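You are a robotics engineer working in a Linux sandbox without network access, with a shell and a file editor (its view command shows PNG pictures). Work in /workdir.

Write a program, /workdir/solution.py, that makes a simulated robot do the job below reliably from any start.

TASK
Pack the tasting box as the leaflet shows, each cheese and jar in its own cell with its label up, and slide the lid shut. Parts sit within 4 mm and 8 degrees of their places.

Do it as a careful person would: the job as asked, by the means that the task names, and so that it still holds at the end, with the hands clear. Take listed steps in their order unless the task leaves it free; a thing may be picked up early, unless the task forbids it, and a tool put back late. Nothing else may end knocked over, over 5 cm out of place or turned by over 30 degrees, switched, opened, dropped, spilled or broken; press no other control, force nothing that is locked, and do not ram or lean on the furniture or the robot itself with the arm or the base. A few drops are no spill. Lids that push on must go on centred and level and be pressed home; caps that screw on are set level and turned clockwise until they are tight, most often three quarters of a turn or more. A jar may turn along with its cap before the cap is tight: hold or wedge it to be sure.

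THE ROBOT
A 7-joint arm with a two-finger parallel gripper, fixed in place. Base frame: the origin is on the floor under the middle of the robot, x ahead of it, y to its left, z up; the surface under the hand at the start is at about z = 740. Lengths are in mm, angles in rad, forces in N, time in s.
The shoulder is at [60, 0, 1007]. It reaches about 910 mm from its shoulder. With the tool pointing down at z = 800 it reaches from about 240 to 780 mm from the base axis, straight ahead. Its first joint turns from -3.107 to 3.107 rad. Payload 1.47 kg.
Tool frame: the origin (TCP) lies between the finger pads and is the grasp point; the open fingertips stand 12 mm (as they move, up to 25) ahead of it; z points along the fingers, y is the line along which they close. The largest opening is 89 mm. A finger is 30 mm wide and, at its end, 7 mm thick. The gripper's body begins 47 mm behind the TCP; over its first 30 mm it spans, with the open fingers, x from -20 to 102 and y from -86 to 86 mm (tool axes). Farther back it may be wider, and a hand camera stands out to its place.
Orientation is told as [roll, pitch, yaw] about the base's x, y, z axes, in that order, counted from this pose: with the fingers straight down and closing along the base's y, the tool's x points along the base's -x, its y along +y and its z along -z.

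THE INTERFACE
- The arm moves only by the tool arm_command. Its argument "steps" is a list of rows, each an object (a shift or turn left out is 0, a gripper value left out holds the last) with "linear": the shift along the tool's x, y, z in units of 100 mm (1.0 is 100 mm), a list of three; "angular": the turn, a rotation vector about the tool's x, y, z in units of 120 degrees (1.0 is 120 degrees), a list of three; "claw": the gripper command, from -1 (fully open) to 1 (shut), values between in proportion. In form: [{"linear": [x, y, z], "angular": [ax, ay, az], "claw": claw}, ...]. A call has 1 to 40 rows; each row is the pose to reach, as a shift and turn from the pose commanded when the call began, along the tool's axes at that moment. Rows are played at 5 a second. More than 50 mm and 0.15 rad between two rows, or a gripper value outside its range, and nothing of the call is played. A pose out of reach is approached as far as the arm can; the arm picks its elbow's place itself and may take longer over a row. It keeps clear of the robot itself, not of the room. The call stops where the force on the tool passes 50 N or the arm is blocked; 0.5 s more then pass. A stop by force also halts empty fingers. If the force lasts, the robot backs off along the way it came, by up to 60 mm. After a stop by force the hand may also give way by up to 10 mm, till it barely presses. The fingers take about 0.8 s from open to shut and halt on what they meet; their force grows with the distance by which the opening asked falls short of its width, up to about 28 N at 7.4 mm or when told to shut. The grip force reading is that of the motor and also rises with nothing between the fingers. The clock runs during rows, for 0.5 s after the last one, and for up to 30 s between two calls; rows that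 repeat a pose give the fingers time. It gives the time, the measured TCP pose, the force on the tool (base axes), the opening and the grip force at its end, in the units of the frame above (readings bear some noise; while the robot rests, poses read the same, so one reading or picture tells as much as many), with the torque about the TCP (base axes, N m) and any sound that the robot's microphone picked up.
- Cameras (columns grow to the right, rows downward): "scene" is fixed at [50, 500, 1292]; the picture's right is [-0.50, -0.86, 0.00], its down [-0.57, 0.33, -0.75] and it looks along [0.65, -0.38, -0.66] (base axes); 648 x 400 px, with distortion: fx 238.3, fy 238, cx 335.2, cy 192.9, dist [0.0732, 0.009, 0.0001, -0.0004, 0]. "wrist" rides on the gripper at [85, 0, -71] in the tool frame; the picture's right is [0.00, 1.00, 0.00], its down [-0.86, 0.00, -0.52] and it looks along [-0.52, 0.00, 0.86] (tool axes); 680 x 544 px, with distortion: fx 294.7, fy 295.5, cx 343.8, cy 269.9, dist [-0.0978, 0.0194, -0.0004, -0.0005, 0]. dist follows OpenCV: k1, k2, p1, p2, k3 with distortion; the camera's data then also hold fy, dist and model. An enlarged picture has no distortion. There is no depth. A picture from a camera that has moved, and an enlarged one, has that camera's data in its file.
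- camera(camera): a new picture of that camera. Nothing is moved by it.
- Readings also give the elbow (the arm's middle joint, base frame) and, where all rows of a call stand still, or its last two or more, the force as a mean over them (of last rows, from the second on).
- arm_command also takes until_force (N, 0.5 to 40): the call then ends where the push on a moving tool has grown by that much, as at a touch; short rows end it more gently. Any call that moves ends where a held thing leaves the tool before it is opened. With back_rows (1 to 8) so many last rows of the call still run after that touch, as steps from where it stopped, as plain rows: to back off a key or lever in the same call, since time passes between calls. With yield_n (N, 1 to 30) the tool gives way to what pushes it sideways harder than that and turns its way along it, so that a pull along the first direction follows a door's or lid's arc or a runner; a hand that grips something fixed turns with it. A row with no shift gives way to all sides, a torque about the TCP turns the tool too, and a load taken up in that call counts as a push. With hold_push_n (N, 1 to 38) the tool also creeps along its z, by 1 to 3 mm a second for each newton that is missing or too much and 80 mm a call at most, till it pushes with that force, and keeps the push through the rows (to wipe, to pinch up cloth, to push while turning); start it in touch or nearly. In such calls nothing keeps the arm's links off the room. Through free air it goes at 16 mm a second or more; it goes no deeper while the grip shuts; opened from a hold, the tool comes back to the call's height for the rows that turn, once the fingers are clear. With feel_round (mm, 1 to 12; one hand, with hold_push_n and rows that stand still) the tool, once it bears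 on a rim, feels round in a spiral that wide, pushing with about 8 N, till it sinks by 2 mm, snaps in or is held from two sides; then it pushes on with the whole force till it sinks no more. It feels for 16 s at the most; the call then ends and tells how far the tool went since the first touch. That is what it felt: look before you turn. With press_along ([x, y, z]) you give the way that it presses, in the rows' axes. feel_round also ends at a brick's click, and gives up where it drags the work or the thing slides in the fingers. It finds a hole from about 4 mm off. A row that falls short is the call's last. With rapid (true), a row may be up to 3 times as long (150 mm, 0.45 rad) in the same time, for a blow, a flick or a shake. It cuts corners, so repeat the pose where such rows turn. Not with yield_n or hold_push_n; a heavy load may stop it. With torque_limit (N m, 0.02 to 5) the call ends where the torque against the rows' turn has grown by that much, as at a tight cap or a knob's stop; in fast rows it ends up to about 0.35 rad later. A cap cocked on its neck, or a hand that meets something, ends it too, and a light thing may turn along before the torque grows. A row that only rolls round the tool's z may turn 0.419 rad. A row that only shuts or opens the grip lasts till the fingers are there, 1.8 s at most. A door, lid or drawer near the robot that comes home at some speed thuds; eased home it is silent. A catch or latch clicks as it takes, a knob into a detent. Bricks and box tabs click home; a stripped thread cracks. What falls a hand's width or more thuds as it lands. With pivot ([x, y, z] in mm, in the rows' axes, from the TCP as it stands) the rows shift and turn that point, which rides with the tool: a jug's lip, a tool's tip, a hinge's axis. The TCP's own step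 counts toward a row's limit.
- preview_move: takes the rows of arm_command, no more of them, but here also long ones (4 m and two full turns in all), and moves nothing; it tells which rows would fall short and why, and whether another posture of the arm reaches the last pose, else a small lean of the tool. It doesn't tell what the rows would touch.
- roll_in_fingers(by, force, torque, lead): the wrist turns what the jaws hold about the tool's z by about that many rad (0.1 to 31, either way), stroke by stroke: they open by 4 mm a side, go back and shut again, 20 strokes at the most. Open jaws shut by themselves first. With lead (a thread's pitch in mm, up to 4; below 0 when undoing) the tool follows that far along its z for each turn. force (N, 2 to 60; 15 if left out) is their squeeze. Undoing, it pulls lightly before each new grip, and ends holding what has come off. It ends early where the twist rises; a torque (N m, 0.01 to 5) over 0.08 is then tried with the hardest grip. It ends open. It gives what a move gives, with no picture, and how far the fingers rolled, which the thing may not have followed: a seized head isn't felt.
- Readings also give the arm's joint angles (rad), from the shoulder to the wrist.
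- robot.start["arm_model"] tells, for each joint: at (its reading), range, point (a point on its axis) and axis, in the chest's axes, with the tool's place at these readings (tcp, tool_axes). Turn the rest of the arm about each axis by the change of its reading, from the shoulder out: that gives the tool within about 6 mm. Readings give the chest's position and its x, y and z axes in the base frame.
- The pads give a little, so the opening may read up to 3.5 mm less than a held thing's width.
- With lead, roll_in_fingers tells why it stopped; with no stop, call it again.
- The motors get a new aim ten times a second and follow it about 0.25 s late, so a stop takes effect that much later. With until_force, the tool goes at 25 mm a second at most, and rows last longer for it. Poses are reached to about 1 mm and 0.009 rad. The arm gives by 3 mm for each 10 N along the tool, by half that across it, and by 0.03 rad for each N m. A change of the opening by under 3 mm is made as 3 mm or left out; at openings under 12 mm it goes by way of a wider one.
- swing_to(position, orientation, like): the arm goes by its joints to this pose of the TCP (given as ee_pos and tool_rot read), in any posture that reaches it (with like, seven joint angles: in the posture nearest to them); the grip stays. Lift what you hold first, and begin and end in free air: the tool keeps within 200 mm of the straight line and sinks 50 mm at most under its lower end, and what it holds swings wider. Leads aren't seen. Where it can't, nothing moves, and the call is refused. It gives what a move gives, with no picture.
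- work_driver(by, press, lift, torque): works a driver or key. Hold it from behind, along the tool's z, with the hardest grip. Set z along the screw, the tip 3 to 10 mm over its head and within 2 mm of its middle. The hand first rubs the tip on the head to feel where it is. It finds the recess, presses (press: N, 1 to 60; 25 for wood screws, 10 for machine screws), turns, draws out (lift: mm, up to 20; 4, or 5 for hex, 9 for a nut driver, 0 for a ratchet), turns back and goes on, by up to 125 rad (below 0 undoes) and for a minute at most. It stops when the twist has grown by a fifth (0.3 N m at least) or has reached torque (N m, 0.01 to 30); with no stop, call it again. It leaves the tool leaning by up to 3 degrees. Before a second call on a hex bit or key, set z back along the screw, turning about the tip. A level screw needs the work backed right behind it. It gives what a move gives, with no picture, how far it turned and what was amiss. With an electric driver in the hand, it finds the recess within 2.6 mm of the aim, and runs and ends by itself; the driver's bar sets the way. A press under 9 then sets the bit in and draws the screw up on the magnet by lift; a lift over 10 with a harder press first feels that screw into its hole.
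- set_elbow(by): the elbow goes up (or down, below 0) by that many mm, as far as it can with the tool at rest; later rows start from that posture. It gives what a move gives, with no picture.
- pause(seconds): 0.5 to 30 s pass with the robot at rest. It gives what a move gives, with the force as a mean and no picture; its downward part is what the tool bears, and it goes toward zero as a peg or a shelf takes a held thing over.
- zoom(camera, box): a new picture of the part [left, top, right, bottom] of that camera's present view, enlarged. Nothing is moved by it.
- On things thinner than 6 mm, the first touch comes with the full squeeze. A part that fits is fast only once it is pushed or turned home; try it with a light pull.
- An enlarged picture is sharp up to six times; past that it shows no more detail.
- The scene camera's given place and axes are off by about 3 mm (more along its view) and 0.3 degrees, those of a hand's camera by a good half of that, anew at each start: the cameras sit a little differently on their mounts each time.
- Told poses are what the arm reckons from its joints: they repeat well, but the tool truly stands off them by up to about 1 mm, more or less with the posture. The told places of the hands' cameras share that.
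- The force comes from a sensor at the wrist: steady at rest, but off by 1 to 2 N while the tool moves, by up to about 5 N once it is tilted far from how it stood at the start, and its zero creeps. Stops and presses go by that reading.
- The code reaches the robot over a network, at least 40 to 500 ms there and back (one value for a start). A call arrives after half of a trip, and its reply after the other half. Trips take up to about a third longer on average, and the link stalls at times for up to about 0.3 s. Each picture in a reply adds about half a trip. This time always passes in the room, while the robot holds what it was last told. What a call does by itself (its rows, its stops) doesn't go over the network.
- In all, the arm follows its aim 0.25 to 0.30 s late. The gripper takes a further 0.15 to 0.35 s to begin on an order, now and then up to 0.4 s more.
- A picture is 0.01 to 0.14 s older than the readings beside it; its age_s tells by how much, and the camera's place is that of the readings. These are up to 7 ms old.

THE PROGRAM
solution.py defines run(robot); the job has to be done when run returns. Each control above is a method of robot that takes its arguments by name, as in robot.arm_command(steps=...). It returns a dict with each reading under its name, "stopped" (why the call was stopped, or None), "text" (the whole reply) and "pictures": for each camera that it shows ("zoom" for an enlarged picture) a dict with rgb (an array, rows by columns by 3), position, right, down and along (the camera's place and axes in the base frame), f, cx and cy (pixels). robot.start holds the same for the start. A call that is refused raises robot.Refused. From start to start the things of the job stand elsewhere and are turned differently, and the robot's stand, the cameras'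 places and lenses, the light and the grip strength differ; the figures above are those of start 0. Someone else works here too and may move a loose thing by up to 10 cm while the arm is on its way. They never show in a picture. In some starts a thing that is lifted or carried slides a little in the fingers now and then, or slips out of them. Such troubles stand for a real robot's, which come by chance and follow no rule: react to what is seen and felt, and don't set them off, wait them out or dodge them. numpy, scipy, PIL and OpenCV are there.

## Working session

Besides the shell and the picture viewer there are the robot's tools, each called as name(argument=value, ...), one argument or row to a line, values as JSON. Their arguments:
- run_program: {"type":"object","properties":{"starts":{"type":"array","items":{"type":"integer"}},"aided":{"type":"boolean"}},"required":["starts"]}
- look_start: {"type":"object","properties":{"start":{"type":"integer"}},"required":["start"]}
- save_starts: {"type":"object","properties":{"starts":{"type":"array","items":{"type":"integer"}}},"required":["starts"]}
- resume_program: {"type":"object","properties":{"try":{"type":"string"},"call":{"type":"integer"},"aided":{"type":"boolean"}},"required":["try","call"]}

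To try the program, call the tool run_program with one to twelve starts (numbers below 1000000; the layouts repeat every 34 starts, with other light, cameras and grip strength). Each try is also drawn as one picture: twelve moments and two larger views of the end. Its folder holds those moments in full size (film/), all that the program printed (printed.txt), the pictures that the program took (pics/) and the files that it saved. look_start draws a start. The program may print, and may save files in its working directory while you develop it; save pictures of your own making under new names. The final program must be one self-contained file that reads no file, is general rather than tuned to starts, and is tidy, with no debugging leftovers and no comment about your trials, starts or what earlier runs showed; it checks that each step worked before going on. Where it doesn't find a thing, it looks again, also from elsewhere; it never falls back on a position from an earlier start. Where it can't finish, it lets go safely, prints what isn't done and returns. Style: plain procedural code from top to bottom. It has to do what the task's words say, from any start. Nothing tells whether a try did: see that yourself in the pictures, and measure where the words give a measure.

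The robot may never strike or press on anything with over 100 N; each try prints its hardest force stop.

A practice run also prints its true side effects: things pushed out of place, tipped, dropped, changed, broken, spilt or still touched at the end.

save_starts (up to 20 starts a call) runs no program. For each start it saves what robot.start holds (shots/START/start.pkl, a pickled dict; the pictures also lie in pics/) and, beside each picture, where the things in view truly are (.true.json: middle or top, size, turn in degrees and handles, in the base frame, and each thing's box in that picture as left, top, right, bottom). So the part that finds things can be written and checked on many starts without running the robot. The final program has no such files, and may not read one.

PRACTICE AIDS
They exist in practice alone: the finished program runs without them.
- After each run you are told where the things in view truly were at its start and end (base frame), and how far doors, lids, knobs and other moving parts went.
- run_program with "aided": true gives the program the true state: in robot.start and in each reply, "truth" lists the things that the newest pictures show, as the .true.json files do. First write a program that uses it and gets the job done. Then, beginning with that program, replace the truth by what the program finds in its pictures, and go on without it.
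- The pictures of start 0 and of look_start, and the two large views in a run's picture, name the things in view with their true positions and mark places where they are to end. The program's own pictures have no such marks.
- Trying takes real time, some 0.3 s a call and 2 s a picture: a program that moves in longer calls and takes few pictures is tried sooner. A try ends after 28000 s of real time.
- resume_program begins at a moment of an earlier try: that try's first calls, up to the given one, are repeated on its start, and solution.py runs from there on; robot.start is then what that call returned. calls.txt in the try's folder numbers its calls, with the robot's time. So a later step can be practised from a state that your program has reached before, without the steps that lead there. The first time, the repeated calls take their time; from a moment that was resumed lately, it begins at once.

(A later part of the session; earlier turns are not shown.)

```bash
cd /workdir; wc -l dev/parts/*.py; ls; ls dev
```

```text
  242 dev/parts/a_head.py
  199 dev/parts/b_move.py
  491 dev/parts/c_see.py
  227 dev/parts/d_look.py
  240 dev/parts/e_take.py
   87 dev/parts/f_box.py
  203 dev/parts/g_pack.py
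  162 dev/parts/h_lid.py
   26 dev/parts/z_run.py
 1877 total
dev
pics
runs
shots
solution.py
start0
a.png
b.png
build.py
colstat.py
g
l.sh
lib0.py
log.sh
m.png
m2.png
meas.py
mont.py
note.py
off.py
ortho.py
parts
parts_019
pics.py
scenes0.png
scenes12.png
scenes24.png
state12.pkl
state9.pkl
sub.py
surv.py
t10.py
t2.py
t3.py
t4.py
t5.py
t6.py
t7.py
t8.py
t9.py
t_lid.py
t_surv.py
tab.py
worlds.pkl
x1.py
x10.py
x11.py
x2.py
x3.py
x4.py
x5.py
x7.py
x8.py
x9.py
```

```bash
cd /workdir; cat dev/parts/a_head.py dev/parts/b_move.py
```

```text
"""Pack the tasting box as its leaflet shows and slide the lid shut.

Lengths are in mm and angles in rad. Poses are 4x4 matrices in the base frame.
A thing's own frame has its origin in the middle of its underside; +x of the box
is its low, open end and +x of the lid is its handle.
"""
import itertools

import cv2
import numpy as np
from scipy import ndimage
from scipy.optimize import least_squares
from scipy.spatial.transform import Rotation

TABLE = 740.0
SHOULDER = np.array([60.0, 0.0, 1007.0])
DOWN = np.diag([-1.0, 1.0, -1.0, 1.0])  # the tool at roll = pitch = yaw = 0
FULL_OPEN = 88.8

FLOOR, WEB_TOP, SILL, GROOVE_TOP, RIM = 5.0, 35.0, 54.0, 60.3, 66.0  # heights in the box
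SLOT_X, CELL_X, CELL_Y = 31.33, 62.67, 32.0
HANDLE_X = 87.5
HANDLE = (HANDLE_X - 7.6, HANDLE_X + 7.6, -59, 59, 5, 18.5)
DIVIDER = (-2, 2, -61, 61, 0, 30)
LID_HOME = 3.5  # x of the shut lid in the box

# name: colour class, radius, height
GOODS = {
    "chilli cheese": ("red", 25.25, 40.0),
    "nettle cheese": ("green", 25.25, 40.0),
    "young cheese": ("yellow", 25.25, 40.0),
    "old cheese": ("black", 25.25, 40.0),
    "fig jar": ("purple", 21.9, 44.0),
    "mustard jar": ("white", 21.9, 44.0),
}
LABEL_RADIUS = 11.74  # of the white disc on a cheese
FLATS = 46.7  # a cheese is this wide, and steadiest, when gripped 22.5 degrees off its label's stripe
OFF_CENTRE = 9.0  # held so far along the pads, a cheese goes into a corner with the fingers clear of both walls
RIGHTING_LEAN, RIGHTING_TURN = -0.5, 1.3  # a fallen thing is gripped at this lean and turned past its tipping point
DIVIDERS = ("first divider", "second divider")

# The leaflet's steps: the dividers, the back row, the front row. name: x and y in the box
PLAN = {
    "first divider": (SLOT_X, 0), "second divider": (-SLOT_X, 0),
    "chilli cheese": (-CELL_X, CELL_Y), "nettle cheese": (CELL_X, CELL_Y), "fig jar": (0, CELL_Y),
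    "young cheese": (-CELL_X, -CELL_Y), "old cheese": (CELL_X, -CELL_Y), "mustard jar": (0, -CELL_Y),
}

rig = {}  # the robot, its last reply and what has been learnt about its camera
world = {}  # name: pose of each thing that has been found


# ---------------------------------------------------------------- geometry

def shift(x=0.0, y=0.0, z=0.0):
    pose = np.eye(4)
    pose[:3, 3] = x, y, z
    return pose


def turn(x=0.0, y=0.0, z=0.0):
    pose = np.eye(4)
    pose[:3, :3] = Rotation.from_rotvec([x, y, z]).as_matrix()
    return pose


def flat_pose(x, y, z, yaw):
    return shift(x, y, z) @ turn(z=yaw)


def inv(pose):
    return np.linalg.inv(pose)


def apply(pose, points):
    return np.asarray(points, float) @ pose[:3, :3].T + pose[:3, 3]


def rotvec(pose):
    return Rotation.from_matrix(pose[:3, :3]).as_rotvec()


def yaw_of(pose):
    return np.arctan2(pose[1, 0], pose[0, 0])


def tilt_of(pose):
    return np.arccos(np.clip(pose[2, 2], -1, 1))


def wrap(angle):
    return (angle + np.pi) % (2 * np.pi) - np.pi


def unit(v):
    return v / np.maximum(np.linalg.norm(v, axis=-1, keepdims=True), 1e-9)


def apart(a, b):
    return np.linalg.norm(a[:3, 3] - b[:3, 3])


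def angle_between(a, b):
    return np.linalg.norm(rotvec(a @ inv(b)))


def nudged(pose, step):
    """The pose shifted and turned about its own origin, along the base's axes."""
    moved = turn(*step[3:]) @ pose
    moved[:3, 3] = pose[:3, 3] + step[:3]
    return moved


def ramp(value, low, high):
    return np.clip((value - low) / (high - low), 0, 1)


def corners(slab):
    """A slab is (x0, x1, y0, y1, z0, z1)."""
    return np.array(list(itertools.product(slab[0:2], slab[2:4], slab[4:6])), float)


def grown(slab, by):
    return np.add(slab, [-by, by] * 3)


def slab_edges(slab):
    c = corners(slab)
    return [(c[i], c[i | bit]) for i in range(8) for bit in (1, 2, 4) if not i & bit]


def both_sides(slab):
    return [slab, (*slab[:2], -slab[3], -slab[2], *slab[4:])]


def chain(*points):
    return list(zip(points, points[1:]))


def mirrored(edges):
    return list(edges) + [(np.multiply(a, (1, -1, 1)), np.multiply(b, (1, -1, 1))) for a, b in edges]


def ray_hits(origin, rays, slabs):
    """Distance along each ray to each slab (rays by slabs), infinite for a miss."""
    bounds = np.asarray(slabs, float).reshape(-1, 3, 2) - origin[None, :, None]
    t = bounds[None] / np.where(np.abs(rays) < 1e-9, 1e-9, rays)[:, None, :, None]
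    near, far = t.min(3).max(2), t.max(3).min(2)
    return np.where((near < far) & (near > 0), near, np.inf)


# ---------------------------------------------------------------- shapes

def box_shape():
    slabs = [(-100, 100, -70, 70, 0, FLOOR), (-100, -92, -70, 70, 0, RIM), (92, 100, -70, 70, 0, SILL),
             (-92, 92, -2, 2, 0, WEB_TOP)]
    for slab in (-100, 100, 62, 70, 0, SILL), (-100, 100, 66, 70, 0, RIM), (-100, 100, 62, 70, GROOVE_TOP, RIM):
        slabs += both_sides(slab)
    edges = chain((100, 0, 0), (100, 70, 0), (-100, 70, 0), (-100, 0, 0))
    edges += chain((-100, 0, RIM), (-100, 70, RIM), (100, 70, RIM), (100, 62, RIM), (-92, 62, RIM), (-92, 0, RIM))
    edges += [((x, 70, 0), (x, 70, RIM)) for x in (-100, 100)]
    edges += [((92, 0, SILL), (92, 62, SILL)), ((100, 0, SILL), (100, 66, SILL))]
    edges += [((a, 2, WEB_TOP), (b, 2, WEB_TOP)) for a, b in ((-92, -36), (-27, 27), (36, 92))]
    return {"slabs": slabs, "colours": ["wood"] * len(slabs), "edges": mirrored(edges),
            "hull": (-100, 100, -70, 70, 0, RIM)}


def lid_shape():
    edges = []
    for z in 0, 5:
        edges += chain((-95.5, 0, z), (-95.5, 61, z), (-87.5, 65, z), (95.5, 65, z), (95.5, 0, z))
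    return {"slabs": [(-87.5, 95.5, -65, 65, 0, 5), (-95.5, -87.5, -61.5, 61.5, 0, 5), HANDLE],
            "colours": ["wood", "wood", "brown"], "edges": mirrored(edges) + slab_edges(HANDLE),
            "creases": False, "hull": (-95.5, 95.5, -65, 65, 0, 19)}


def plate_shape(slab, colour, shown_from=0):
    """A plate, known by its edges above some height."""
    edges = [(np.maximum(a, (-999, -999, shown_from)), b) for a, b in slab_edges(slab) if b[2] >= shown_from]
    return {"slabs": [slab], "colours": [colour], "edges": edges, "creases": False, "hull": slab}


def circle(radius, z, count=48):
    around = np.linspace(0, 2 * np.pi, count, endpoint=False)
    return np.column_stack([radius * np.cos(around), radius * np.sin(around), np.full(count, z)])


def round_shape(name):
    """A cheese is known by its rounded outline and its label, a jar by its cap; once fallen, by its whole outline."""
    colour, radius, height = GOODS[name]
    shape = {"hull": (-radius, radius, -radius, radius, 0, height), "colours": [colour, "pale"]}
    if "jar" in name:
        profile = [(radius, height - 10.3), (radius, height - 0.9), (radius - 0.9, height)]
        foot = [(radius - 2, 0), (radius + 0.5, 3), (radius + 0.5, 28)]
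        shape["colours"] = ["light" if colour == "white" else colour]
    else:
        profile, foot = [(radius - 5 + 5 * np.cos(a), z + way * 5 * np.sin(a)) for a in np.linspace(0, np.pi / 2, 4)
                         for z, way in ((5, -1), (height - 5, 1))], []
        shape["label"] = circle(LABEL_RADIUS, height)
    shape["skin"] = np.vstack([circle(*level) for level in profile])
    shape["fallen"] = {"skin": np.vstack([circle(*level) for level in profile + foot]), "colours": ["solid"]}
    return shape


SHEET = turn(x=-np.radians(27.0))  # the leaflet's sheet leans back from its bottom edge
SHAPES = {name: round_shape(name) for name in GOODS}
SHAPES.update({name: dict(plate_shape(DIVIDER, "brown", 14), fallen=plate_shape(DIVIDER, "brown")) for name in DIVIDERS})
SHAPES.update(box=box_shape(), lid=lid_shape(), handle=plate_shape(HANDLE, "brown"),
              leaflet=plate_shape((-210, 210, 0, 1, 0, 297), "paper"))


def outer_points(name, margin=0.0):
    """Points whose convex hull holds a thing with this margin."""
    if name not in GOODS:
        return corners(grown(SHAPES[name]["hull"], margin))
    skin = SHAPES[name]["fallen"]["skin"]
    return skin + margin * unit(skin - (0, 0, GOODS[name][2] / 2))


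def middle_of(name, pose):
    return apply(pose, (0, 0, SHAPES[name]["hull"][5] / 2))


def upended(name, pose):
    return pose @ shift(z=SHAPES[name]["hull"][5]) @ turn(y=np.pi)


def fallen(name, pose):
    return name in PLAN and tilt_of(pose) > (0.8 if name in GOODS else 0.15)


def finger_tip(width):
    """How far the fingertips stand ahead of the TCP at this opening."""
    return np.sqrt(55.0 ** 2 - (width / 2 - 8.9) ** 2) - 30.0


def finger_slabs(width):
    tip, half = finger_tip(width), width / 2
    return (both_sides((-16, 16, half, half + 7.5, tip - 40, tip))
            + both_sides((-9, 9, half, half + 15, tip - 40, tip - 7.5))
            + both_sides((-18, 18, max(half - 8, 0), half + 18, tip - 56, tip - 38))
            + [(-20, 20, -half - 42, half + 42, -80, tip - 52), (-22, 22, -55, 55, -80, -46)])


# ---------------------------------------------------------------- reach and clearance

def surface_points(slab, spacing):
    axes = [np.linspace(a, b, int(np.ceil((b - a) / spacing)) + 1) for a, b in zip(slab[::2], slab[1::2])]
    points = np.array(list(itertools.product(*axes)))
    return points[np.any((points == slab[::2]) | (points == slab[1::2]), axis=1)]


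def hand_points(width):
    """Points on the hand, its camera and the wrist, in the tool frame."""
    slabs = finger_slabs(width) + [(50, 104, -28, 28, -115, -47), (-45, 45, -56, 56, -200, -75),
                                   (-55, 55, -55, 55, -300, -200)]
    return np.vstack([surface_points(slab, 8 if k < 6 else 25) for k, slab in enumerate(slabs)])


def gap_to_slab(slab, points):
    beyond = np.maximum(slab[::2] - points, points - slab[1::2])
    return np.linalg.norm(beyond.clip(0), axis=-1) + beyond.max(-1).clip(None, 0)


def gap_to(name, points, hollow=False):
    """Distance from each point to a thing, negative inside it. The box counts as solid unless told otherwise."""
    local, hull = apply(inv(world[name]), points), SHAPES[name]["hull"]
    if name in GOODS:
        radial = np.stack([np.hypot(local[..., 0], local[..., 1]), local[..., 2]], axis=-1)
        return gap_to_slab((-99, min(hull[1], FLATS / 2), *hull[4:]), radial)
    if name == "leaflet":
        return gap_to_slab((-210, 210, 0, 130, -60, 297), local)
    return np.min([gap_to_slab(slab, local) for slab in (SHAPES[name]["slabs"] if hollow else [hull])], axis=0)


def clearance(points, skip=(), hollow=False):
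    """The least distance from these points to the robot's foot and the things found so far."""
    foot = np.hypot(*(points[..., :2] - SHOULDER[:2]).T).min() - 90
    return min([foot] + [gap_to(name, points, hollow).min() for name in world if name not in skip])


def split_lean(pose):
    """A tool pose as its lean from upright (a level rotation vector) and its yaw."""
    axis = np.cross((0, 0, 1), -pose[:3, 2])
    lean = unit(axis) * np.arctan2(np.linalg.norm(axis), -pose[2, 2])
    return lean, yaw_of(turn(*-lean) @ pose @ DOWN)


def polar(pose):
    """Radius, bearing and height about the first joint; the last joint's turn; the lean seen along the bearing."""
    x, y, z = pose[:3, 3] - (SHOULDER[0], 0, 0)
    bearing = np.arctan2(y, x)
    lean, yaw = split_lean(pose)
    return np.array([np.hypot(x, y), bearing, z, wrap(yaw - bearing - np.pi), *apply(turn(z=-bearing), lean)[:2]])


def from_polar(c):
    return (shift(SHOULDER[0]) @ turn(z=c[1]) @ shift(c[0], 0, c[2]) @ turn(c[4], c[5])
            @ turn(z=c[3] + np.pi) @ DOWN)


def stretch_left(pose):
    """How much farther the wrist could get from the shoulder at this tool pose."""
    x, y, z = apply(inv(pose), SHOULDER)
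    return 648 - np.hypot(np.hypot(x, y) - 76, z + 247)


def reach_margin(pose):
    """Room to spare (mm) against full stretch, the robot's own body and the last joint's stop."""
    c = polar(pose)
    return min(stretch_left(pose) - 12, c[0] - 200, (2.7 - abs(c[3])) * 100)


def upright(x, y, z, yaw):
    return flat_pose(x, y, z, yaw) @ DOWN


def raised(pose, by):
    return shift(z=by) @ pose


def above(pose, height):
    """A tool pose this much higher, drawn in towards the robot if it is out of reach."""
    c = polar(raised(pose, height))
    while stretch_left(from_polar(c)) < 14 and c[0] > 300:
        c[0] -= 5
    return from_polar(c)


# ---------------------------------------------------------------- moving

def call(control, **arguments):
    reply = getattr(rig["robot"], control)(**arguments)
    if "ee_pos" in reply:
        rig["now"] = reply
    return reply


def tool():
    pose = shift(*rig["now"]["ee_pos"])
    pose[:3, :3] = Rotation.from_euler("xyz", rig["now"]["tool_rot"]).as_matrix()
    return pose @ DOWN


def opening():
    return float(np.clip(rig["now"]["gripper_width"], 0, FULL_OPEN))


def claw_for(width):
    return float(np.clip(1 - 2 * width / FULL_OPEN, -1, 1))


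def play(poses, width=None, **options):
    """Run through these tool poses, one per row; gives the reason if the arm was stopped.

    Rows count from the last aim rather than from the measured pose, which would make the hand hunt.
    """
    while poses:
        rows = []
        for pose in poses[:40]:
            step = inv(rig["aim"]) @ pose
            if np.linalg.norm(rotvec(step)) > 2.5:
                break
            rows.append({"linear": (step[:3, 3] / 100).tolist(), "angular": (rotvec(step) / np.radians(120)).tolist()})
            if width is not None:
                rows[-1]["claw"] = claw_for(width)
        stopped = call("arm_command", steps=rows, **options)["stopped"]
        rig["aim"], poses = poses[len(rows) - 1], poses[len(rows):]
        if not stopped and (apart(tool(), rig["aim"]) > 15 or angle_between(tool(), rig["aim"]) > 0.06):
            stopped = "fell short"
        if stopped:
            note("stop " + stopped)
            rig["aim"] = tool()
            return stopped
    return None


def between(start, goal, step):
    change = np.concatenate([goal[:3, 3] - start[:3, 3], rotvec(goal @ inv(start))])
    count = int(np.ceil(max(np.linalg.norm(change[:3]) / step, np.linalg.norm(change[3:]) / min(0.12, step / 100), 1)))
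    return [nudged(start, change * k / count) for k in range(1, count + 1)]


def route(goals, step, rest=1, **options):
    """Go straight from pose to pose, by step mm per row, and stay at the last for some rows."""
    poses = [pose for a, b in chain(rig["aim"], *goals) for pose in between(a, b, step)]
    return play(poses + [goals[-1]] * rest, **options)


def line(goal, step=25.0, rest=1, **options):
    return route([goal], step, rest, **options)


def settle(goal):
    """Go to a pose and take out what is left between the tool and it."""
    if apart(rig["aim"], goal) > 2 or angle_between(rig["aim"], goal) > 0.01:
        line(goal, 15)
    for _ in range(3):
        askew = angle_between(tool(), goal) > 0.006
        if apart(tool(), goal) < 0.45 and not askew:
            break
        rig["aim"] = tool() if askew else shift(*(tool() - rig["aim"])[:3, 3]) @ rig["aim"]
        line(goal)


def grip(width):
    call("arm_command", steps=[{"claw": claw_for(width)}] * 2)


def polar_path(stations, step):
    poses = []
    for a, b in zip(stations, stations[1:]):
        d = b - a
        length = np.linalg.norm([d[0], d[1] * max(a[0], b[0]), d[2]])
        angle = abs(d[1] + d[3]) + np.hypot(d[4], d[5]) + abs(d[1]) * max(np.hypot(*a[4:]), np.hypot(*b[4:]))
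        count = int(np.ceil(max(length / step, angle / (step * 0.003)) - 0.01))
        poses += [from_polar(a + d * k / count) for k in range(1, count + 1)]
    return poses


def travel(goal):
    """Swing to a pose in free air, by the lowest way that keeps the hand and its load clear, and come to rest."""
    start, end = polar(tool()), polar(goal)
    start[3] += 2 * np.pi * np.round((-rig["now"]["joint angles"][6] - start[3]) / (2 * np.pi))
    points, held = hand_points(opening()), rig["held"]
    if held:
        points = np.vstack([points, apply(rig["in hand"], surface_points(SHAPES[held]["hull"], 20))])
    wanted = min(14, clearance(apply(tool(), points), [held]) - 1, clearance(apply(goal, points), [held]) - 1)
    best = (-np.inf, [])
    for height, radius in itertools.product((0, 870, 910, 960, 1040, 1120), (900, 560, 470, 380, 320)):
        stations = [start, start.copy(), end.copy(), end]
        for c in stations[1:3]:
            c[0], c[2] = min(c[0], radius), max(c[2], height)
        path = polar_path(stations, 24 if held else 42) + [goal]
        room = min(min(clearance(apply(pose, points), [held]), stretch_left(pose) + 20) for pose in path)
        if room > best[0]:
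            best = (room, path)
        if room >= wanted:
            break
    rig["aim"] = tool()
    return play(best[1] + [goal] * 2)
```

```bash
cd /workdir; cat dev/parts/c_see.py
```

```text
# ---------------------------------------------------------------- pictures

def told_camera(data):
    pose = shift(*data["position"])
    axes = np.column_stack([data["right"], data["down"], data["along"]])
    pose[:3, :3] = Rotation.from_matrix(axes).as_matrix()
    return pose


def prepare(data, width):
    """A wrist picture without distortion, with its colour classes and the hand masked out."""
    rgb, centre = data["rgb"], np.array([data["cx"], data["cy"]])
    seen = np.ones(rgb.shape[:2], np.uint8)
    if "dist" in data:
        lens = np.array([[data["f"], 0, centre[0]], [0, data["fy"], centre[1]], [0, 0, 1]])
        centre = centre + 40
        ideal = np.array([[data["f"], 0, centre[0]], [0, data["f"], centre[1]], [0, 0, 1]])
        maps = cv2.initUndistortRectifyMap(lens, np.asarray(data["dist"], float), None, ideal,
                                           (rgb.shape[1] + 80, rgb.shape[0] + 80), cv2.CV_32FC1)
        rgb = cv2.remap(rgb, *maps, cv2.INTER_CUBIC, borderMode=cv2.BORDER_REPLICATE)
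        seen = cv2.remap(seen, *maps, cv2.INTER_NEAREST)
    pic = {"rgb": cv2.GaussianBlur(rgb.astype(np.float32), (0, 0), 0.7), "f": data["f"], "centre": centre,
           "told": told_camera(data), "seen": seen}
    pic["tool"] = pic["told"] @ inv(rig["mount"])
    for slab in finger_slabs(width):
        blot(pic, apply(pic["tool"], corners(grown(slab, 2))))
    pic["class"] = colour_classes(pic)
    return pic


def eye(pic):
    return pic["told"] @ rig["mount error"]


def project(pic, points, camera=None):
    local = apply(inv(eye(pic) if camera is None else camera), points)
    return local[..., :2] / np.maximum(local[..., 2:], 5.0) * pic["f"] + pic["centre"]


def blot(pic, points):
    """Mask out what a convex body with these corners covers."""
    outline = cv2.convexHull(project(pic, points).clip(-20000, 20000).astype(np.int32))
    cv2.fillConvexPoly(pic["seen"], outline, 0)


def without(pics, names):
    """Copies of the pictures in which these things are masked out."""
    copies = [dict(pic, seen=pic["seen"].copy()) for pic in pics]
    for pic, name in itertools.product(copies, names):
        if name in world:
            pose = pic["tool"] @ rig["in hand"] if name == rig["held"] else world[name]
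            blot(pic, apply(pose, outer_points(name, 3)))
    return copies


def sample(image, pixels):
    pixels = np.asarray(pixels, np.float32)
    return cv2.remap(image, pixels[..., 0], pixels[..., 1], cv2.INTER_LINEAR)


def colour_classes(pic):
    """Soft masks by hue, saturation and lightness, with the blue table as the reference."""
    log = np.log(pic["rgb"].clip(0) + 12)
    tone = np.dstack([log[..., 0] - log[..., 1], log[..., 2] - log[..., 1], log.mean(2)])
    blueness = tone[..., 1] - tone[..., 0]
    table = (blueness > 0.12) & (blueness < 0.6) & (np.abs(tone[..., :2].sum(2)) < 0.12)
    table &= (tone[..., 2] > 4.5) & (pic["seen"] > 0)
    if table.mean() > 0.04:
        rig["table tones"] = rig.get("table tones", []) + [np.median(tone[table], axis=0)]
    reference = np.median(rig.get("table tones", [(-0.13, 0.11, 5.0)]), axis=0)
    if table.mean() > 0.04:
        reference[2] = rig["table tones"][-1][2]
    u, v, light = np.moveaxis((tone - reference - (0.12, -0.12, 0)).astype(np.float32), 2, 0)
    hue, strength = np.degrees(np.arctan2(v, u)), np.hypot(u, v)

    def band(low, high, soft):
        return ramp(hue, low - soft, low + soft) * ramp(hue, high + soft, high - soft)

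    neutral = ramp(strength, 0.17, 0.11) * ramp(v - u, 0.19, 0.11)
    bare = ramp(v - u, 0.10, 0.18) * ramp(np.abs(u + v), 0.16, 0.08) * ramp(strength, 0.42, 0.32)
    classes = {
        "table": bare,
        "wood": band(-92, -54, 3) * ramp(strength, 0.08, 0.2) * ramp(strength, 0.75, 0.62),
        "brown": band(-54, -25, 3) * ramp(strength, 0.08, 0.24),
        "red": band(-25, 15, 5) * ramp(strength, 0.25, 0.5),
        "yellow": band(-100, -66, 3) * ramp(strength, 0.36, 0.56),
        "green": band(-165, -108, 8) * ramp(strength, 0.12, 0.32),
        "purple": band(25, 85, 10) * ramp(strength, 0.08, 0.2),
        "black": neutral * ramp(light, -0.12, -0.35),
        "white": neutral * ramp(light, 0.15, 0.35),
        "paper": neutral * ramp(light, -0.1, 0.1),
        "light": 1.8 * light,
        "pale": 1.5 * log[..., 2],
    }
    classes["solid"] = 1 - bare
    classes["foreign"] = np.maximum(1 - bare - classes["wood"] - classes["brown"], classes["yellow"])
    return classes


# ---------------------------------------------------------------- fitting a shape to its edges

def outline_samples(shape, origin):
    """Points and tangents on the outline of a round thing seen from origin, and on its label if that shows."""
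    skin = shape["skin"]
    ahead = unit(skin.mean(0) - origin)
    across = unit(np.cross(ahead, (0.61, 0.53, 0.59)))
    local = (skin - origin) @ np.column_stack([across, np.cross(ahead, across), ahead])
    ring = skin[cv2.convexHull((1000 * local[:, :2] / local[:, 2:]).astype(np.float32), returnPoints=False).ravel()]
    points, tangents = along_edges(chain(*ring, ring[0]), 3.0)
    normals = unit(np.cross(tangents, points - origin))
    tangents *= np.sign(np.sum(normals * (points - skin.mean(0)), axis=1))[:, None]
    sides = np.tile([0, -1], (len(points), 1))
    if "label" in shape and origin[2] > shape["hull"][5] + 0.15 * np.linalg.norm(origin):
        label = shape["label"]
        return (np.vstack([points, label]), np.vstack([tangents, unit(np.cross(label, (0, 0, 1)))]),
                np.vstack([sides, np.tile([1, -1], (len(label), 1))]))
    return points, tangents, sides


def along_edges(edges, spacing):
    points, tangents = [], []
    for a, b in np.array(edges, float):
        count = max(1, int(np.linalg.norm(b - a) / spacing))
        points += [a + (b - a) * (k + 0.5) / count for k in range(count)]
        tangents += [unit(b - a)] * count
    return np.array(points), np.array(tangents)


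def edge_samples(shape, origin):
    """Visible edge points, their tangents and the slab seen on either side (-1: background)."""
    if "skin" in shape:
        return outline_samples(shape, origin)
    if "samples" not in shape:
        shape["samples"] = along_edges(shape["edges"], 4.0)
    points, tangents = shape["samples"]
    visible = ray_hits(origin, unit(points - origin), shape["slabs"]).min(1) > np.linalg.norm(points - origin, axis=1) - 1
    points, tangents = points[visible], tangents[visible]
    normals = unit(np.cross(tangents, points - origin))
    sides = []
    for side in -0.4, 0.4:
        hits = ray_hits(origin, unit(points + side * normals - origin), shape["slabs"])
        sides.append(np.where(np.isfinite(hits.min(1)), hits.argmin(1), -1))
    return points, tangents, np.column_stack(sides)


def behind_box(pic, points):
    origin, points = apply(inv(world["box"]), eye(pic)[:3, 3]), apply(inv(world["box"]), points)
    walls = [grown(slab, 1.5) for slab in SHAPES["box"]["slabs"]]
    return ray_hits(origin, unit(points - origin), walls).min(1) < np.linalg.norm(points - origin, axis=1)


def match_edges(pic, shape, pose, reach, creases):
    """Look across each expected edge, up to reach mm away, for the change of colour that it should show."""
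    origin = apply(inv(pose), eye(pic)[:3, 3])
    points, tangents, sides = edge_samples(shape, origin)
    names = np.array(shape["colours"] + [""])[sides]
    crease = names[:, 0] == names[:, 1]
    pixels = project(pic, apply(pose, points))
    along = unit(project(pic, apply(pose, points + tangents)) - pixels)
    out = project(pic, apply(pose, points + unit(np.cross(tangents, points - origin)))) - pixels
    normals = along[:, ::-1] * (1, -1)
    scale = np.sum(out * normals, axis=1)
    normals, scale = normals * np.sign(scale)[:, None], np.maximum(np.abs(scale), 1e-3)
    keep = (sample(pic["seen"], pixels[None])[0] > 0) & (~crease | (creases and shape.get("creases", True)))
    if shape.get("small") and "box" in world:
        keep &= ~behind_box(pic, apply(pose, points))
    if keep.sum() < 3:
        return None
    points, names, crease, pixels, normals, scale = (a[keep] for a in (points, names, crease, pixels, normals, scale))
    half = int(np.ceil(max(reach * np.median(scale), 2))) + 3
    lines = pixels[:, None] + np.arange(-half, half + 1)[None, :, None] * normals[:, None]
    rgb = sample(pic["rgb"], lines)
    slope = np.linalg.norm(rgb[:, 4:-2] - rgb[:, 2:-4], axis=2) / (rgb[:, 3:-3].mean(2) + 30)
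    step = np.zeros(lines.shape[:2], np.float32)
    for colour in set(shape["colours"]):
        step += sample(pic["class"][colour], lines) * ((names[:, 0] == colour) * 1.0 - (names[:, 1] == colour))[:, None]
    change = np.clip(step[:, :-6] + step[:, 1:-5] - step[:, 5:-1] - step[:, 6:], 0, 2) / 2
    change[crease] = 1.0
    score = np.minimum(slope, 0.3 + 0.3 * slope) * ramp(change, 0.15, 0.7)
    score *= cv2.erode(sample(pic["seen"], lines), np.ones((1, 7)))[:, 3:-3]
    offsets = np.arange(-half + 3, half - 2)
    best = np.argmax(score * (1 - 0.5 * (offsets / (half - 2)) ** 2), axis=1).clip(1, len(offsets) - 2)
    rows = np.arange(len(points))
    left, peak, right = (slope[rows, best + k] for k in (-1, 0, 1))
    offset = offsets[best] + np.clip(0.5 * (right - left) / np.maximum(2 * peak - left - right, 1e-6), -1, 1)
    found = score[rows, best] > 0.05
    telling = names[:, 0] == "pale" if "label" in shape else np.ones(len(points), bool)
    return {"pic": pic, "points": points[found], "pixels": (pixels + offset[:, None] * normals)[found],
            "normals": normals[found], "scale": scale[found], "telling": telling[found], "expected": telling.sum()}


def edge_errors(match, pose, camera=None):
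    missed = project(match["pic"], apply(pose, match["points"]), camera) - match["pixels"]
    return np.sum(missed * match["normals"], axis=1) / match["scale"]


ON_TABLE = np.array([30, 30, 0.02, 1e-4, 1e-4, 0.3])  # how freely a fit may shift and turn a thing
FREE = np.array([30, 30, 30, 0.6, 0.6, 0.6])
LOOSE = np.array([30, 30, 10, 0.1, 0.1, 0.3])
STANDING = np.array([30, 30, 0.02, 1e-4, 1e-4, 1e-4])


def freedom_at(name, pose):
    if name in GOODS and abs(tilt_of(pose) - np.pi / 2) > 0.8:
        return STANDING
    return LOOSE if name == "lid" and tilt_of(pose) > 0.001 else ON_TABLE


def best_of(fits):
    return max(fits, key=lambda result: result[1], default=(None, 0.0))


def shape_at(name, pose):
    """What to look for, by how and where the thing lies."""
    shape = dict(SHAPES[name]["fallen"] if fallen(name, pose) else SHAPES[name], small=name in PLAN)
    if shape["colours"] == ["solid"] and gap_to("box", middle_of(name, pose)) < 25:
        shape["colours"] = ["foreign"]
    return shape


def fit(pics, name, start, freedom, reaches=(8, 4, 2, 1.2)):
    """The pose at which the thing's edges match the pictures, and the share of them that do."""
    shape, step, matches = shape_at(name, start), np.zeros(6), []
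    for reach in reaches:
        matches = [match_edges(pic, shape, nudged(start, step), reach, reach < 3) for pic in pics]
        matches = [match for match in matches if match]
        if sum(len(match["points"]) for match in matches) < 8:
            return start, 0.0

        def errors(trial):
            misses = np.concatenate([edge_errors(match, nudged(start, trial)) for match in matches]) / (0.25 * reach)
            return np.concatenate([np.sign(misses) * np.sqrt(np.log1p(misses ** 2)), trial / freedom])

        step = least_squares(errors, step, x_scale=np.minimum(freedom, [1, 1, 1, 0.01, 0.01, 0.01]), max_nfev=12).x
    pose = nudged(start, step)
    good = sum(np.sum((np.abs(edge_errors(m, pose)) < 0.5 + 0.7 / m["scale"]) & m["telling"]) for m in matches)
    return pose, good / max(sum(match["expected"] for match in matches), 20)


def along_stripe(pic, pose):
    """A cheese's pose, turned as little as will put its axes in step with the stripe on its label."""
    points = np.vstack([circle(radius, 40) for radius in (7.5, 9, 10.5)])
    light = sample(pic["class"]["pale"], project(pic, apply(pose, points))[None])[0]
    angle = np.angle(np.sum(light * np.exp(2j * np.arctan2(points[:, 1], points[:, 0])))) / 2
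    return pose @ turn(z=wrap(8 * angle) / 8)


def top_mark(pics, name, pose):
    """How plainly a jar's cap or a cheese's label shows at the top end of this pose; little if that end is hidden."""
    colour, radius, height = GOODS[name]
    marks = []
    for pic in pics:
        def mean(image, points):
            return sample(image, project(pic, apply(pose, points))[None]).mean()

        origin, band = apply(inv(pose), eye(pic)[:3, 3]), circle(radius, height - 5)
        facing = origin[2] > height + 0.2 * np.linalg.norm(origin)
        band = band[np.sum(unit(band * (1, 1, 0)) * unit(origin - band), axis=1) > 0.3]
        if mean(pic["seen"], circle(radius, height)) < 0.7:
            continue
        if "jar" in name and (facing or len(band)):
            marks.append(mean(pic["class"]["paper" if colour == "white" else colour], circle(17, height) if facing else band))
        elif facing:
            marks.append(mean(pic["class"]["pale"], circle(8.5, height)) - mean(pic["class"]["pale"], circle(17, height)))
    return np.mean(marks) if marks else 0.25


def fit_fallen(pics, name, starts, freedom=None):
    """Fit a cheese or jar that lies or stands on its head, and tell its ends apart."""
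    fits = [fit(pics, name, start, freedom_at(name, start) if freedom is None else freedom, (14, 8, 4, 2)) for start in starts]
    pose, quality = best_of(fits)
    return max(pose, upended(name, pose), key=lambda way: top_mark(pics, name, way)), quality


def fallen_poses(name, middle):
    """A cheese or jar on its head, and on its side in several directions."""
    attitudes = [turn(y=np.pi)] + [turn(z=yaw) @ turn(y=np.pi / 2) for yaw in np.arange(6) * np.pi / 6]
    levels = [GOODS[name][2] / 2 - 23] + [0] * 6
    return [shift(*middle) @ shift(z=level) @ attitude @ shift(z=-GOODS[name][2] / 2) for attitude, level in zip(attitudes, levels)]


# ---------------------------------------------------------------- finding things on the table

CELL = 3.0  # mm per cell of a map


def map_grid(middle, half):
    steps = np.arange(-half, half + 1, CELL)
    return np.dstack(np.meshgrid(middle[0] + steps, middle[1] + steps))


def class_maps(pics, grid, colour, height):
    """For each picture, a colour class laid out on the plane at this height, NaN where not seen."""
    points = np.dstack([grid, np.full(grid.shape[:2], TABLE + height)])
    maps = []
    for pic in pics:
        pixels = project(pic, points)
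        maps.append(np.where(sample(pic["seen"], pixels) > 0, sample(pic["class"][colour], pixels), np.nan))
    return np.array(maps, np.float32)


def mean_map(pics, grid, colour, height, unseen=0.0):
    maps = class_maps(pics, grid, colour, height)
    count = np.isfinite(maps).sum(0)
    return np.where(count > 0, np.nansum(maps, axis=0) / np.maximum(count, 1), unseen).astype(np.float32)


def mean_over(image, region, size, yaw=0.0):
    """At each cell, the mean of a map over region(x, y), which is turned by yaw."""
    steps = np.arange(-int(size / CELL), int(size / CELL) + 1) * CELL
    x, y = np.meshgrid(steps, steps)
    kernel = region(x * np.cos(yaw) + y * np.sin(yaw), y * np.cos(yaw) - x * np.sin(yaw)).astype(np.float32)
    return cv2.filter2D(image, -1, kernel / kernel.sum(), borderType=cv2.BORDER_CONSTANT)


def ring(inner, outer):
    return lambda x, y: (np.hypot(x, y) >= inner) & (np.hypot(x, y) <= outer)


def patch(x0, x1, y0, y1):
    return lambda x, y: (x >= x0) & (x <= x1) & (y >= y0) & (y <= y1)


def frame(length, width, inner, outer):
    def region(x, y):
        outside = np.maximum(np.abs(x) - length / 2, np.abs(y) - width / 2)
        return (outside >= inner) & (outside <= outer)
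    return region


def peaks(grid, score_at, yaws, count, spread):
    """The best few (score, x, y, yaw), at least spread apart."""
    scores = np.array([score_at(yaw) for yaw in yaws])
    best, which, found = scores.max(0), scores.argmax(0), []
    for _ in range(count):
        cell = np.unravel_index(best.argmax(), best.shape)
        found.append((best[cell], *grid[cell], yaws[which[cell]]))
        best[np.linalg.norm(grid - grid[cell], axis=2) < spread] = -9
    return found


def on_table(pics, grid, inner, outer):
    return ramp(mean_over(mean_map(pics, grid, "table", 0), ring(inner, outer), outer), 0.05, 0.25)


def box_guesses(pics, grid):
    wood = np.minimum(mean_map(pics, grid, "wood", 0, 0.5), mean_map(pics, grid, "wood", RIM, 0.5))
    backed = on_table(pics, grid, 125, 170)

    def score(yaw):
        return backed * (mean_over(wood, frame(200, 140, -12, 0), 140, yaw)
                         - mean_over(wood, frame(200, 140, 0, 12), 140, yaw))

    return [flat_pose(x, y, TABLE, yaw + flip) for s, x, y, yaw in peaks(grid, score, np.arange(0, np.pi, 0.07), 2, 40)
            for flip in (0, np.pi) if s > 0.25]


def lid_guesses(pics, grid):
    wood, brown = mean_map(pics, grid, "wood", 16, 0.4), mean_map(pics, grid, "brown", 28, 0.2)
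    backed = on_table(pics, grid, 120, 160)

    def score(yaw):
        return backed * (mean_over(wood, patch(-95, 78, -65, 65), 135, yaw)
                         - mean_over(wood, frame(191, 130, 2, 14), 135, yaw)
                         + 0.5 * mean_over(brown, patch(78, 97, -59, 59), 135, yaw))

    return [flat_pose(x, y, TABLE + lift, yaw) for s, x, y, yaw in peaks(grid, score, np.arange(0, 2 * np.pi, 0.09), 2, 40)
            for lift in (2, 13) if s > 0.5]


def divider_guesses(pics, grid):
    brown = mean_map(pics, grid, "brown", 28)
    timber = brown + mean_map(pics, grid, "wood", 28)
    backed = on_table(pics, grid, 70, 120)

    def score(yaw):
        return backed * (mean_over(brown, patch(-4, 4, -60, 60), 80, yaw)
                         - mean_over(timber, frame(10, 122, 10, 18), 80, yaw))

    return [flat_pose(x, y, TABLE + 6, yaw) for s, x, y, yaw in peaks(grid, score, np.arange(0, np.pi, 0.06), 3, 45)
            if s > 0.15]


def leaflet_guesses(pics, grid):
    paper, table = mean_map(pics, grid, "paper", 3, 0.2), mean_map(pics, grid, "table", 3, 0.3)

    def score(yaw):
        return (mean_over(paper, patch(-210, 210, 0, 14), 240, yaw) * mean_over(table, patch(-210, 210, -18, 0), 240, yaw)
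                - 0.25 * mean_over(paper, lambda x, y: patch(212, 235, -10, 14)(np.abs(x), y), 240, yaw))

    return [flat_pose(x, y, TABLE, yaw) @ SHEET for s, x, y, yaw in peaks(grid, score, np.arange(0, 2 * np.pi, 0.05), 4, 60)
            if s > 0.15]


def goods_guesses(pics, grid, name):
    colour, radius, height = GOODS[name]
    own = mean_map(pics, grid, colour, height - 3)
    score = mean_over(own, ring(14, radius - 1), 60) - 0.7 * mean_over(own, ring(radius + 12, radius + 26), 60)
    score *= on_table(pics, grid, 35, 70)
    return [shift(x, y, TABLE) for s, x, y, _ in peaks(grid, lambda yaw: score, [0], 3, 40) if s > 0.25]


def find_fallen(pics, name, middle, half):
    """Search for a cheese or jar that may have tumbled."""
    grid = map_grid(middle, half)
    solid, colour = mean_map(pics, grid, "solid", 23), GOODS[name][0]
    own = mean_map(pics, grid, "paper" if colour == "white" else colour, 23)
    score = mean_over(solid, ring(0, 22), 60) - 0.6 * mean_over(solid, ring(36, 50), 60)
    score *= on_table(pics, grid, 35, 70) * (0.6 + 0.4 * ramp(mean_over(own, ring(0, 30), 60), 0.02, 0.15))
    fits = [fit_fallen(pics, name, fallen_poses(name, (x, y, TABLE + 23))) for s, x, y, _ in peaks(grid, lambda yaw: score, [0], 3, 30) if s > 0.3]
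    fits = [(pose, quality) for pose, quality in fits if "jar" in name
            or mean_map(pics, map_grid(middle_of(name, pose), 12), colour, 23).mean() > 0.3]
    return best_of(fits)


def find(pics, name, middle, half):
    """Search a square of the table for a thing; gives its pose and how well it fits, or None."""
    grid = map_grid(middle, half)
    if name in GOODS:
        guesses, freedom = goods_guesses(pics, grid, name), STANDING
    elif name in DIVIDERS:
        guesses, freedom = divider_guesses(pics, grid), ON_TABLE
    else:
        guess, freedom = {"box": (box_guesses, ON_TABLE), "lid": (lid_guesses, LOOSE),
                          "leaflet": (leaflet_guesses, ON_TABLE)}[name]
        guesses = guess(pics, grid)
    fits = [fit(pics, name, guess, freedom, (14, 8, 4, 2)) for guess in guesses]
    if name in GOODS and name in rig["lost"] and max([0] + [quality for pose, quality in fits]) < 0.7:
        fits += [(pose, quality) for pose, quality in [find_fallen(pics, name, middle, half)] if quality > 0.45]
    return best_of(fits)


# ---------------------------------------------------------------- finding what has been dropped

def find_in_box(pics, name):
    """Search the box for a cheese or jar, which may stand, lie or lean in a cell or on top of other parts."""
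    grid, spots = map_grid(world["box"][:2, 3], 130), []
    inside = gap_to("box", np.dstack([grid, np.full(grid.shape[:2], TABLE + 33)])) < -12
    for height in 38, 52, 70:
        score = mean_over(mean_map(pics, grid, "foreign", height, 0.3), ring(0, 22), 30) * inside
        spots += [(s, x, y, TABLE + height - 10) for s, x, y, _ in peaks(grid, lambda yaw: score, [0], 1, 30)]
    score, *middle = max(spots)
    if score < 0.5:
        return None, 0.0
    standing = fit(pics, name, shift(*middle[:2], TABLE + FLOOR), STANDING, (14, 8, 4, 2))
    leaning = best_of(fit(pics, name, shift(*middle) @ turn(z=yaw) @ turn(y=0.5) @ turn(z=-yaw) @ shift(z=-20), FREE, (14, 8, 4, 2))
                      for yaw in np.arange(4) * np.pi / 2)
    lying = fit_fallen(pics, name, fallen_poses(name, middle), FREE)
    note(f"in box {score:.2f} {np.round(middle)} standing {standing[1]:.2f} leaning {leaning[1]:.2f} lying {lying[1]:.2f}")
    if standing[1] > max(0.5, leaning[1] - 0.15):
        return standing
    return leaning if leaning[1] > max(0.55, lying[1] - 0.1) else lying


def brown_bars(pics, middle, half):
    """Frames in the middle of the longish brown things that the pictures agree on, with y along them."""
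    grid, heights = map_grid(middle, half), np.arange(2, 100, CELL)
    maps = np.array([class_maps(pics, grid, "brown", height) for height in heights])
    votes, seen = (np.nan_to_num(maps) > 0.35).sum(1), np.isfinite(maps).sum(1)
    labels, _ = ndimage.label(ndimage.binary_dilation((votes >= 2) & (votes >= 0.7 * seen)))
    frames = []
    for label in 1 + np.argsort(-np.bincount(labels.ravel())[1:])[:5]:
        level, row, column = np.nonzero(labels == label)
        points = np.column_stack([grid[row, column], TABLE + heights[level]])
        along = np.linalg.eigh(np.cov((points * (1, 1, 0.3)).T))[1][:, 2] * (1, 1, 1 / 0.3)
        along, across = unit(along), unit(np.cross(along, (0, 0, 1)))
        if 45 < np.ptp(points @ along) < 190:
            frames.append(shift(*points.mean(0)))
            frames[-1][:3, :3] = np.column_stack([across, along, np.cross(across, along)])
    return frames[:3]


def notch_mark(pics, pose):
    """How plainly a divider's notch shows at the bottom edge of this pose."""
    notch = apply(pose, [(x, 0, z) for x in (-2, 2) for z in (3, 6, 9, 12)])
    return -np.mean([sample(pic["class"]["brown"], project(pic, notch)[None]) for pic in pics])


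def find_plate(pics, name, middle):
    """Search for a divider, or for the lid by its handle, however it lies."""
    if name == "lid":
        ways = [turn(z=yaw) @ turn(y=pitch) @ shift(-HANDLE_X, 0, -12) for yaw in (0, np.pi) for pitch in (-0.35, 0, 0.35)]
    else:
        ways = [turn(y=roll) @ shift(z=-15) for roll in np.pi * np.array([0, 0.25, 0.5, 0.75])]
    pose, quality = best_of(fit(pics, name, bar @ way, FREE, (14, 14, 8, 4, 2))
                            for bar in brown_bars(pics, middle, 260) for way in ways)
    if name in DIVIDERS and pose is not None:
        pose = max(pose, upended(name, pose), key=lambda way: notch_mark(pics, way))
    return pose, quality
```

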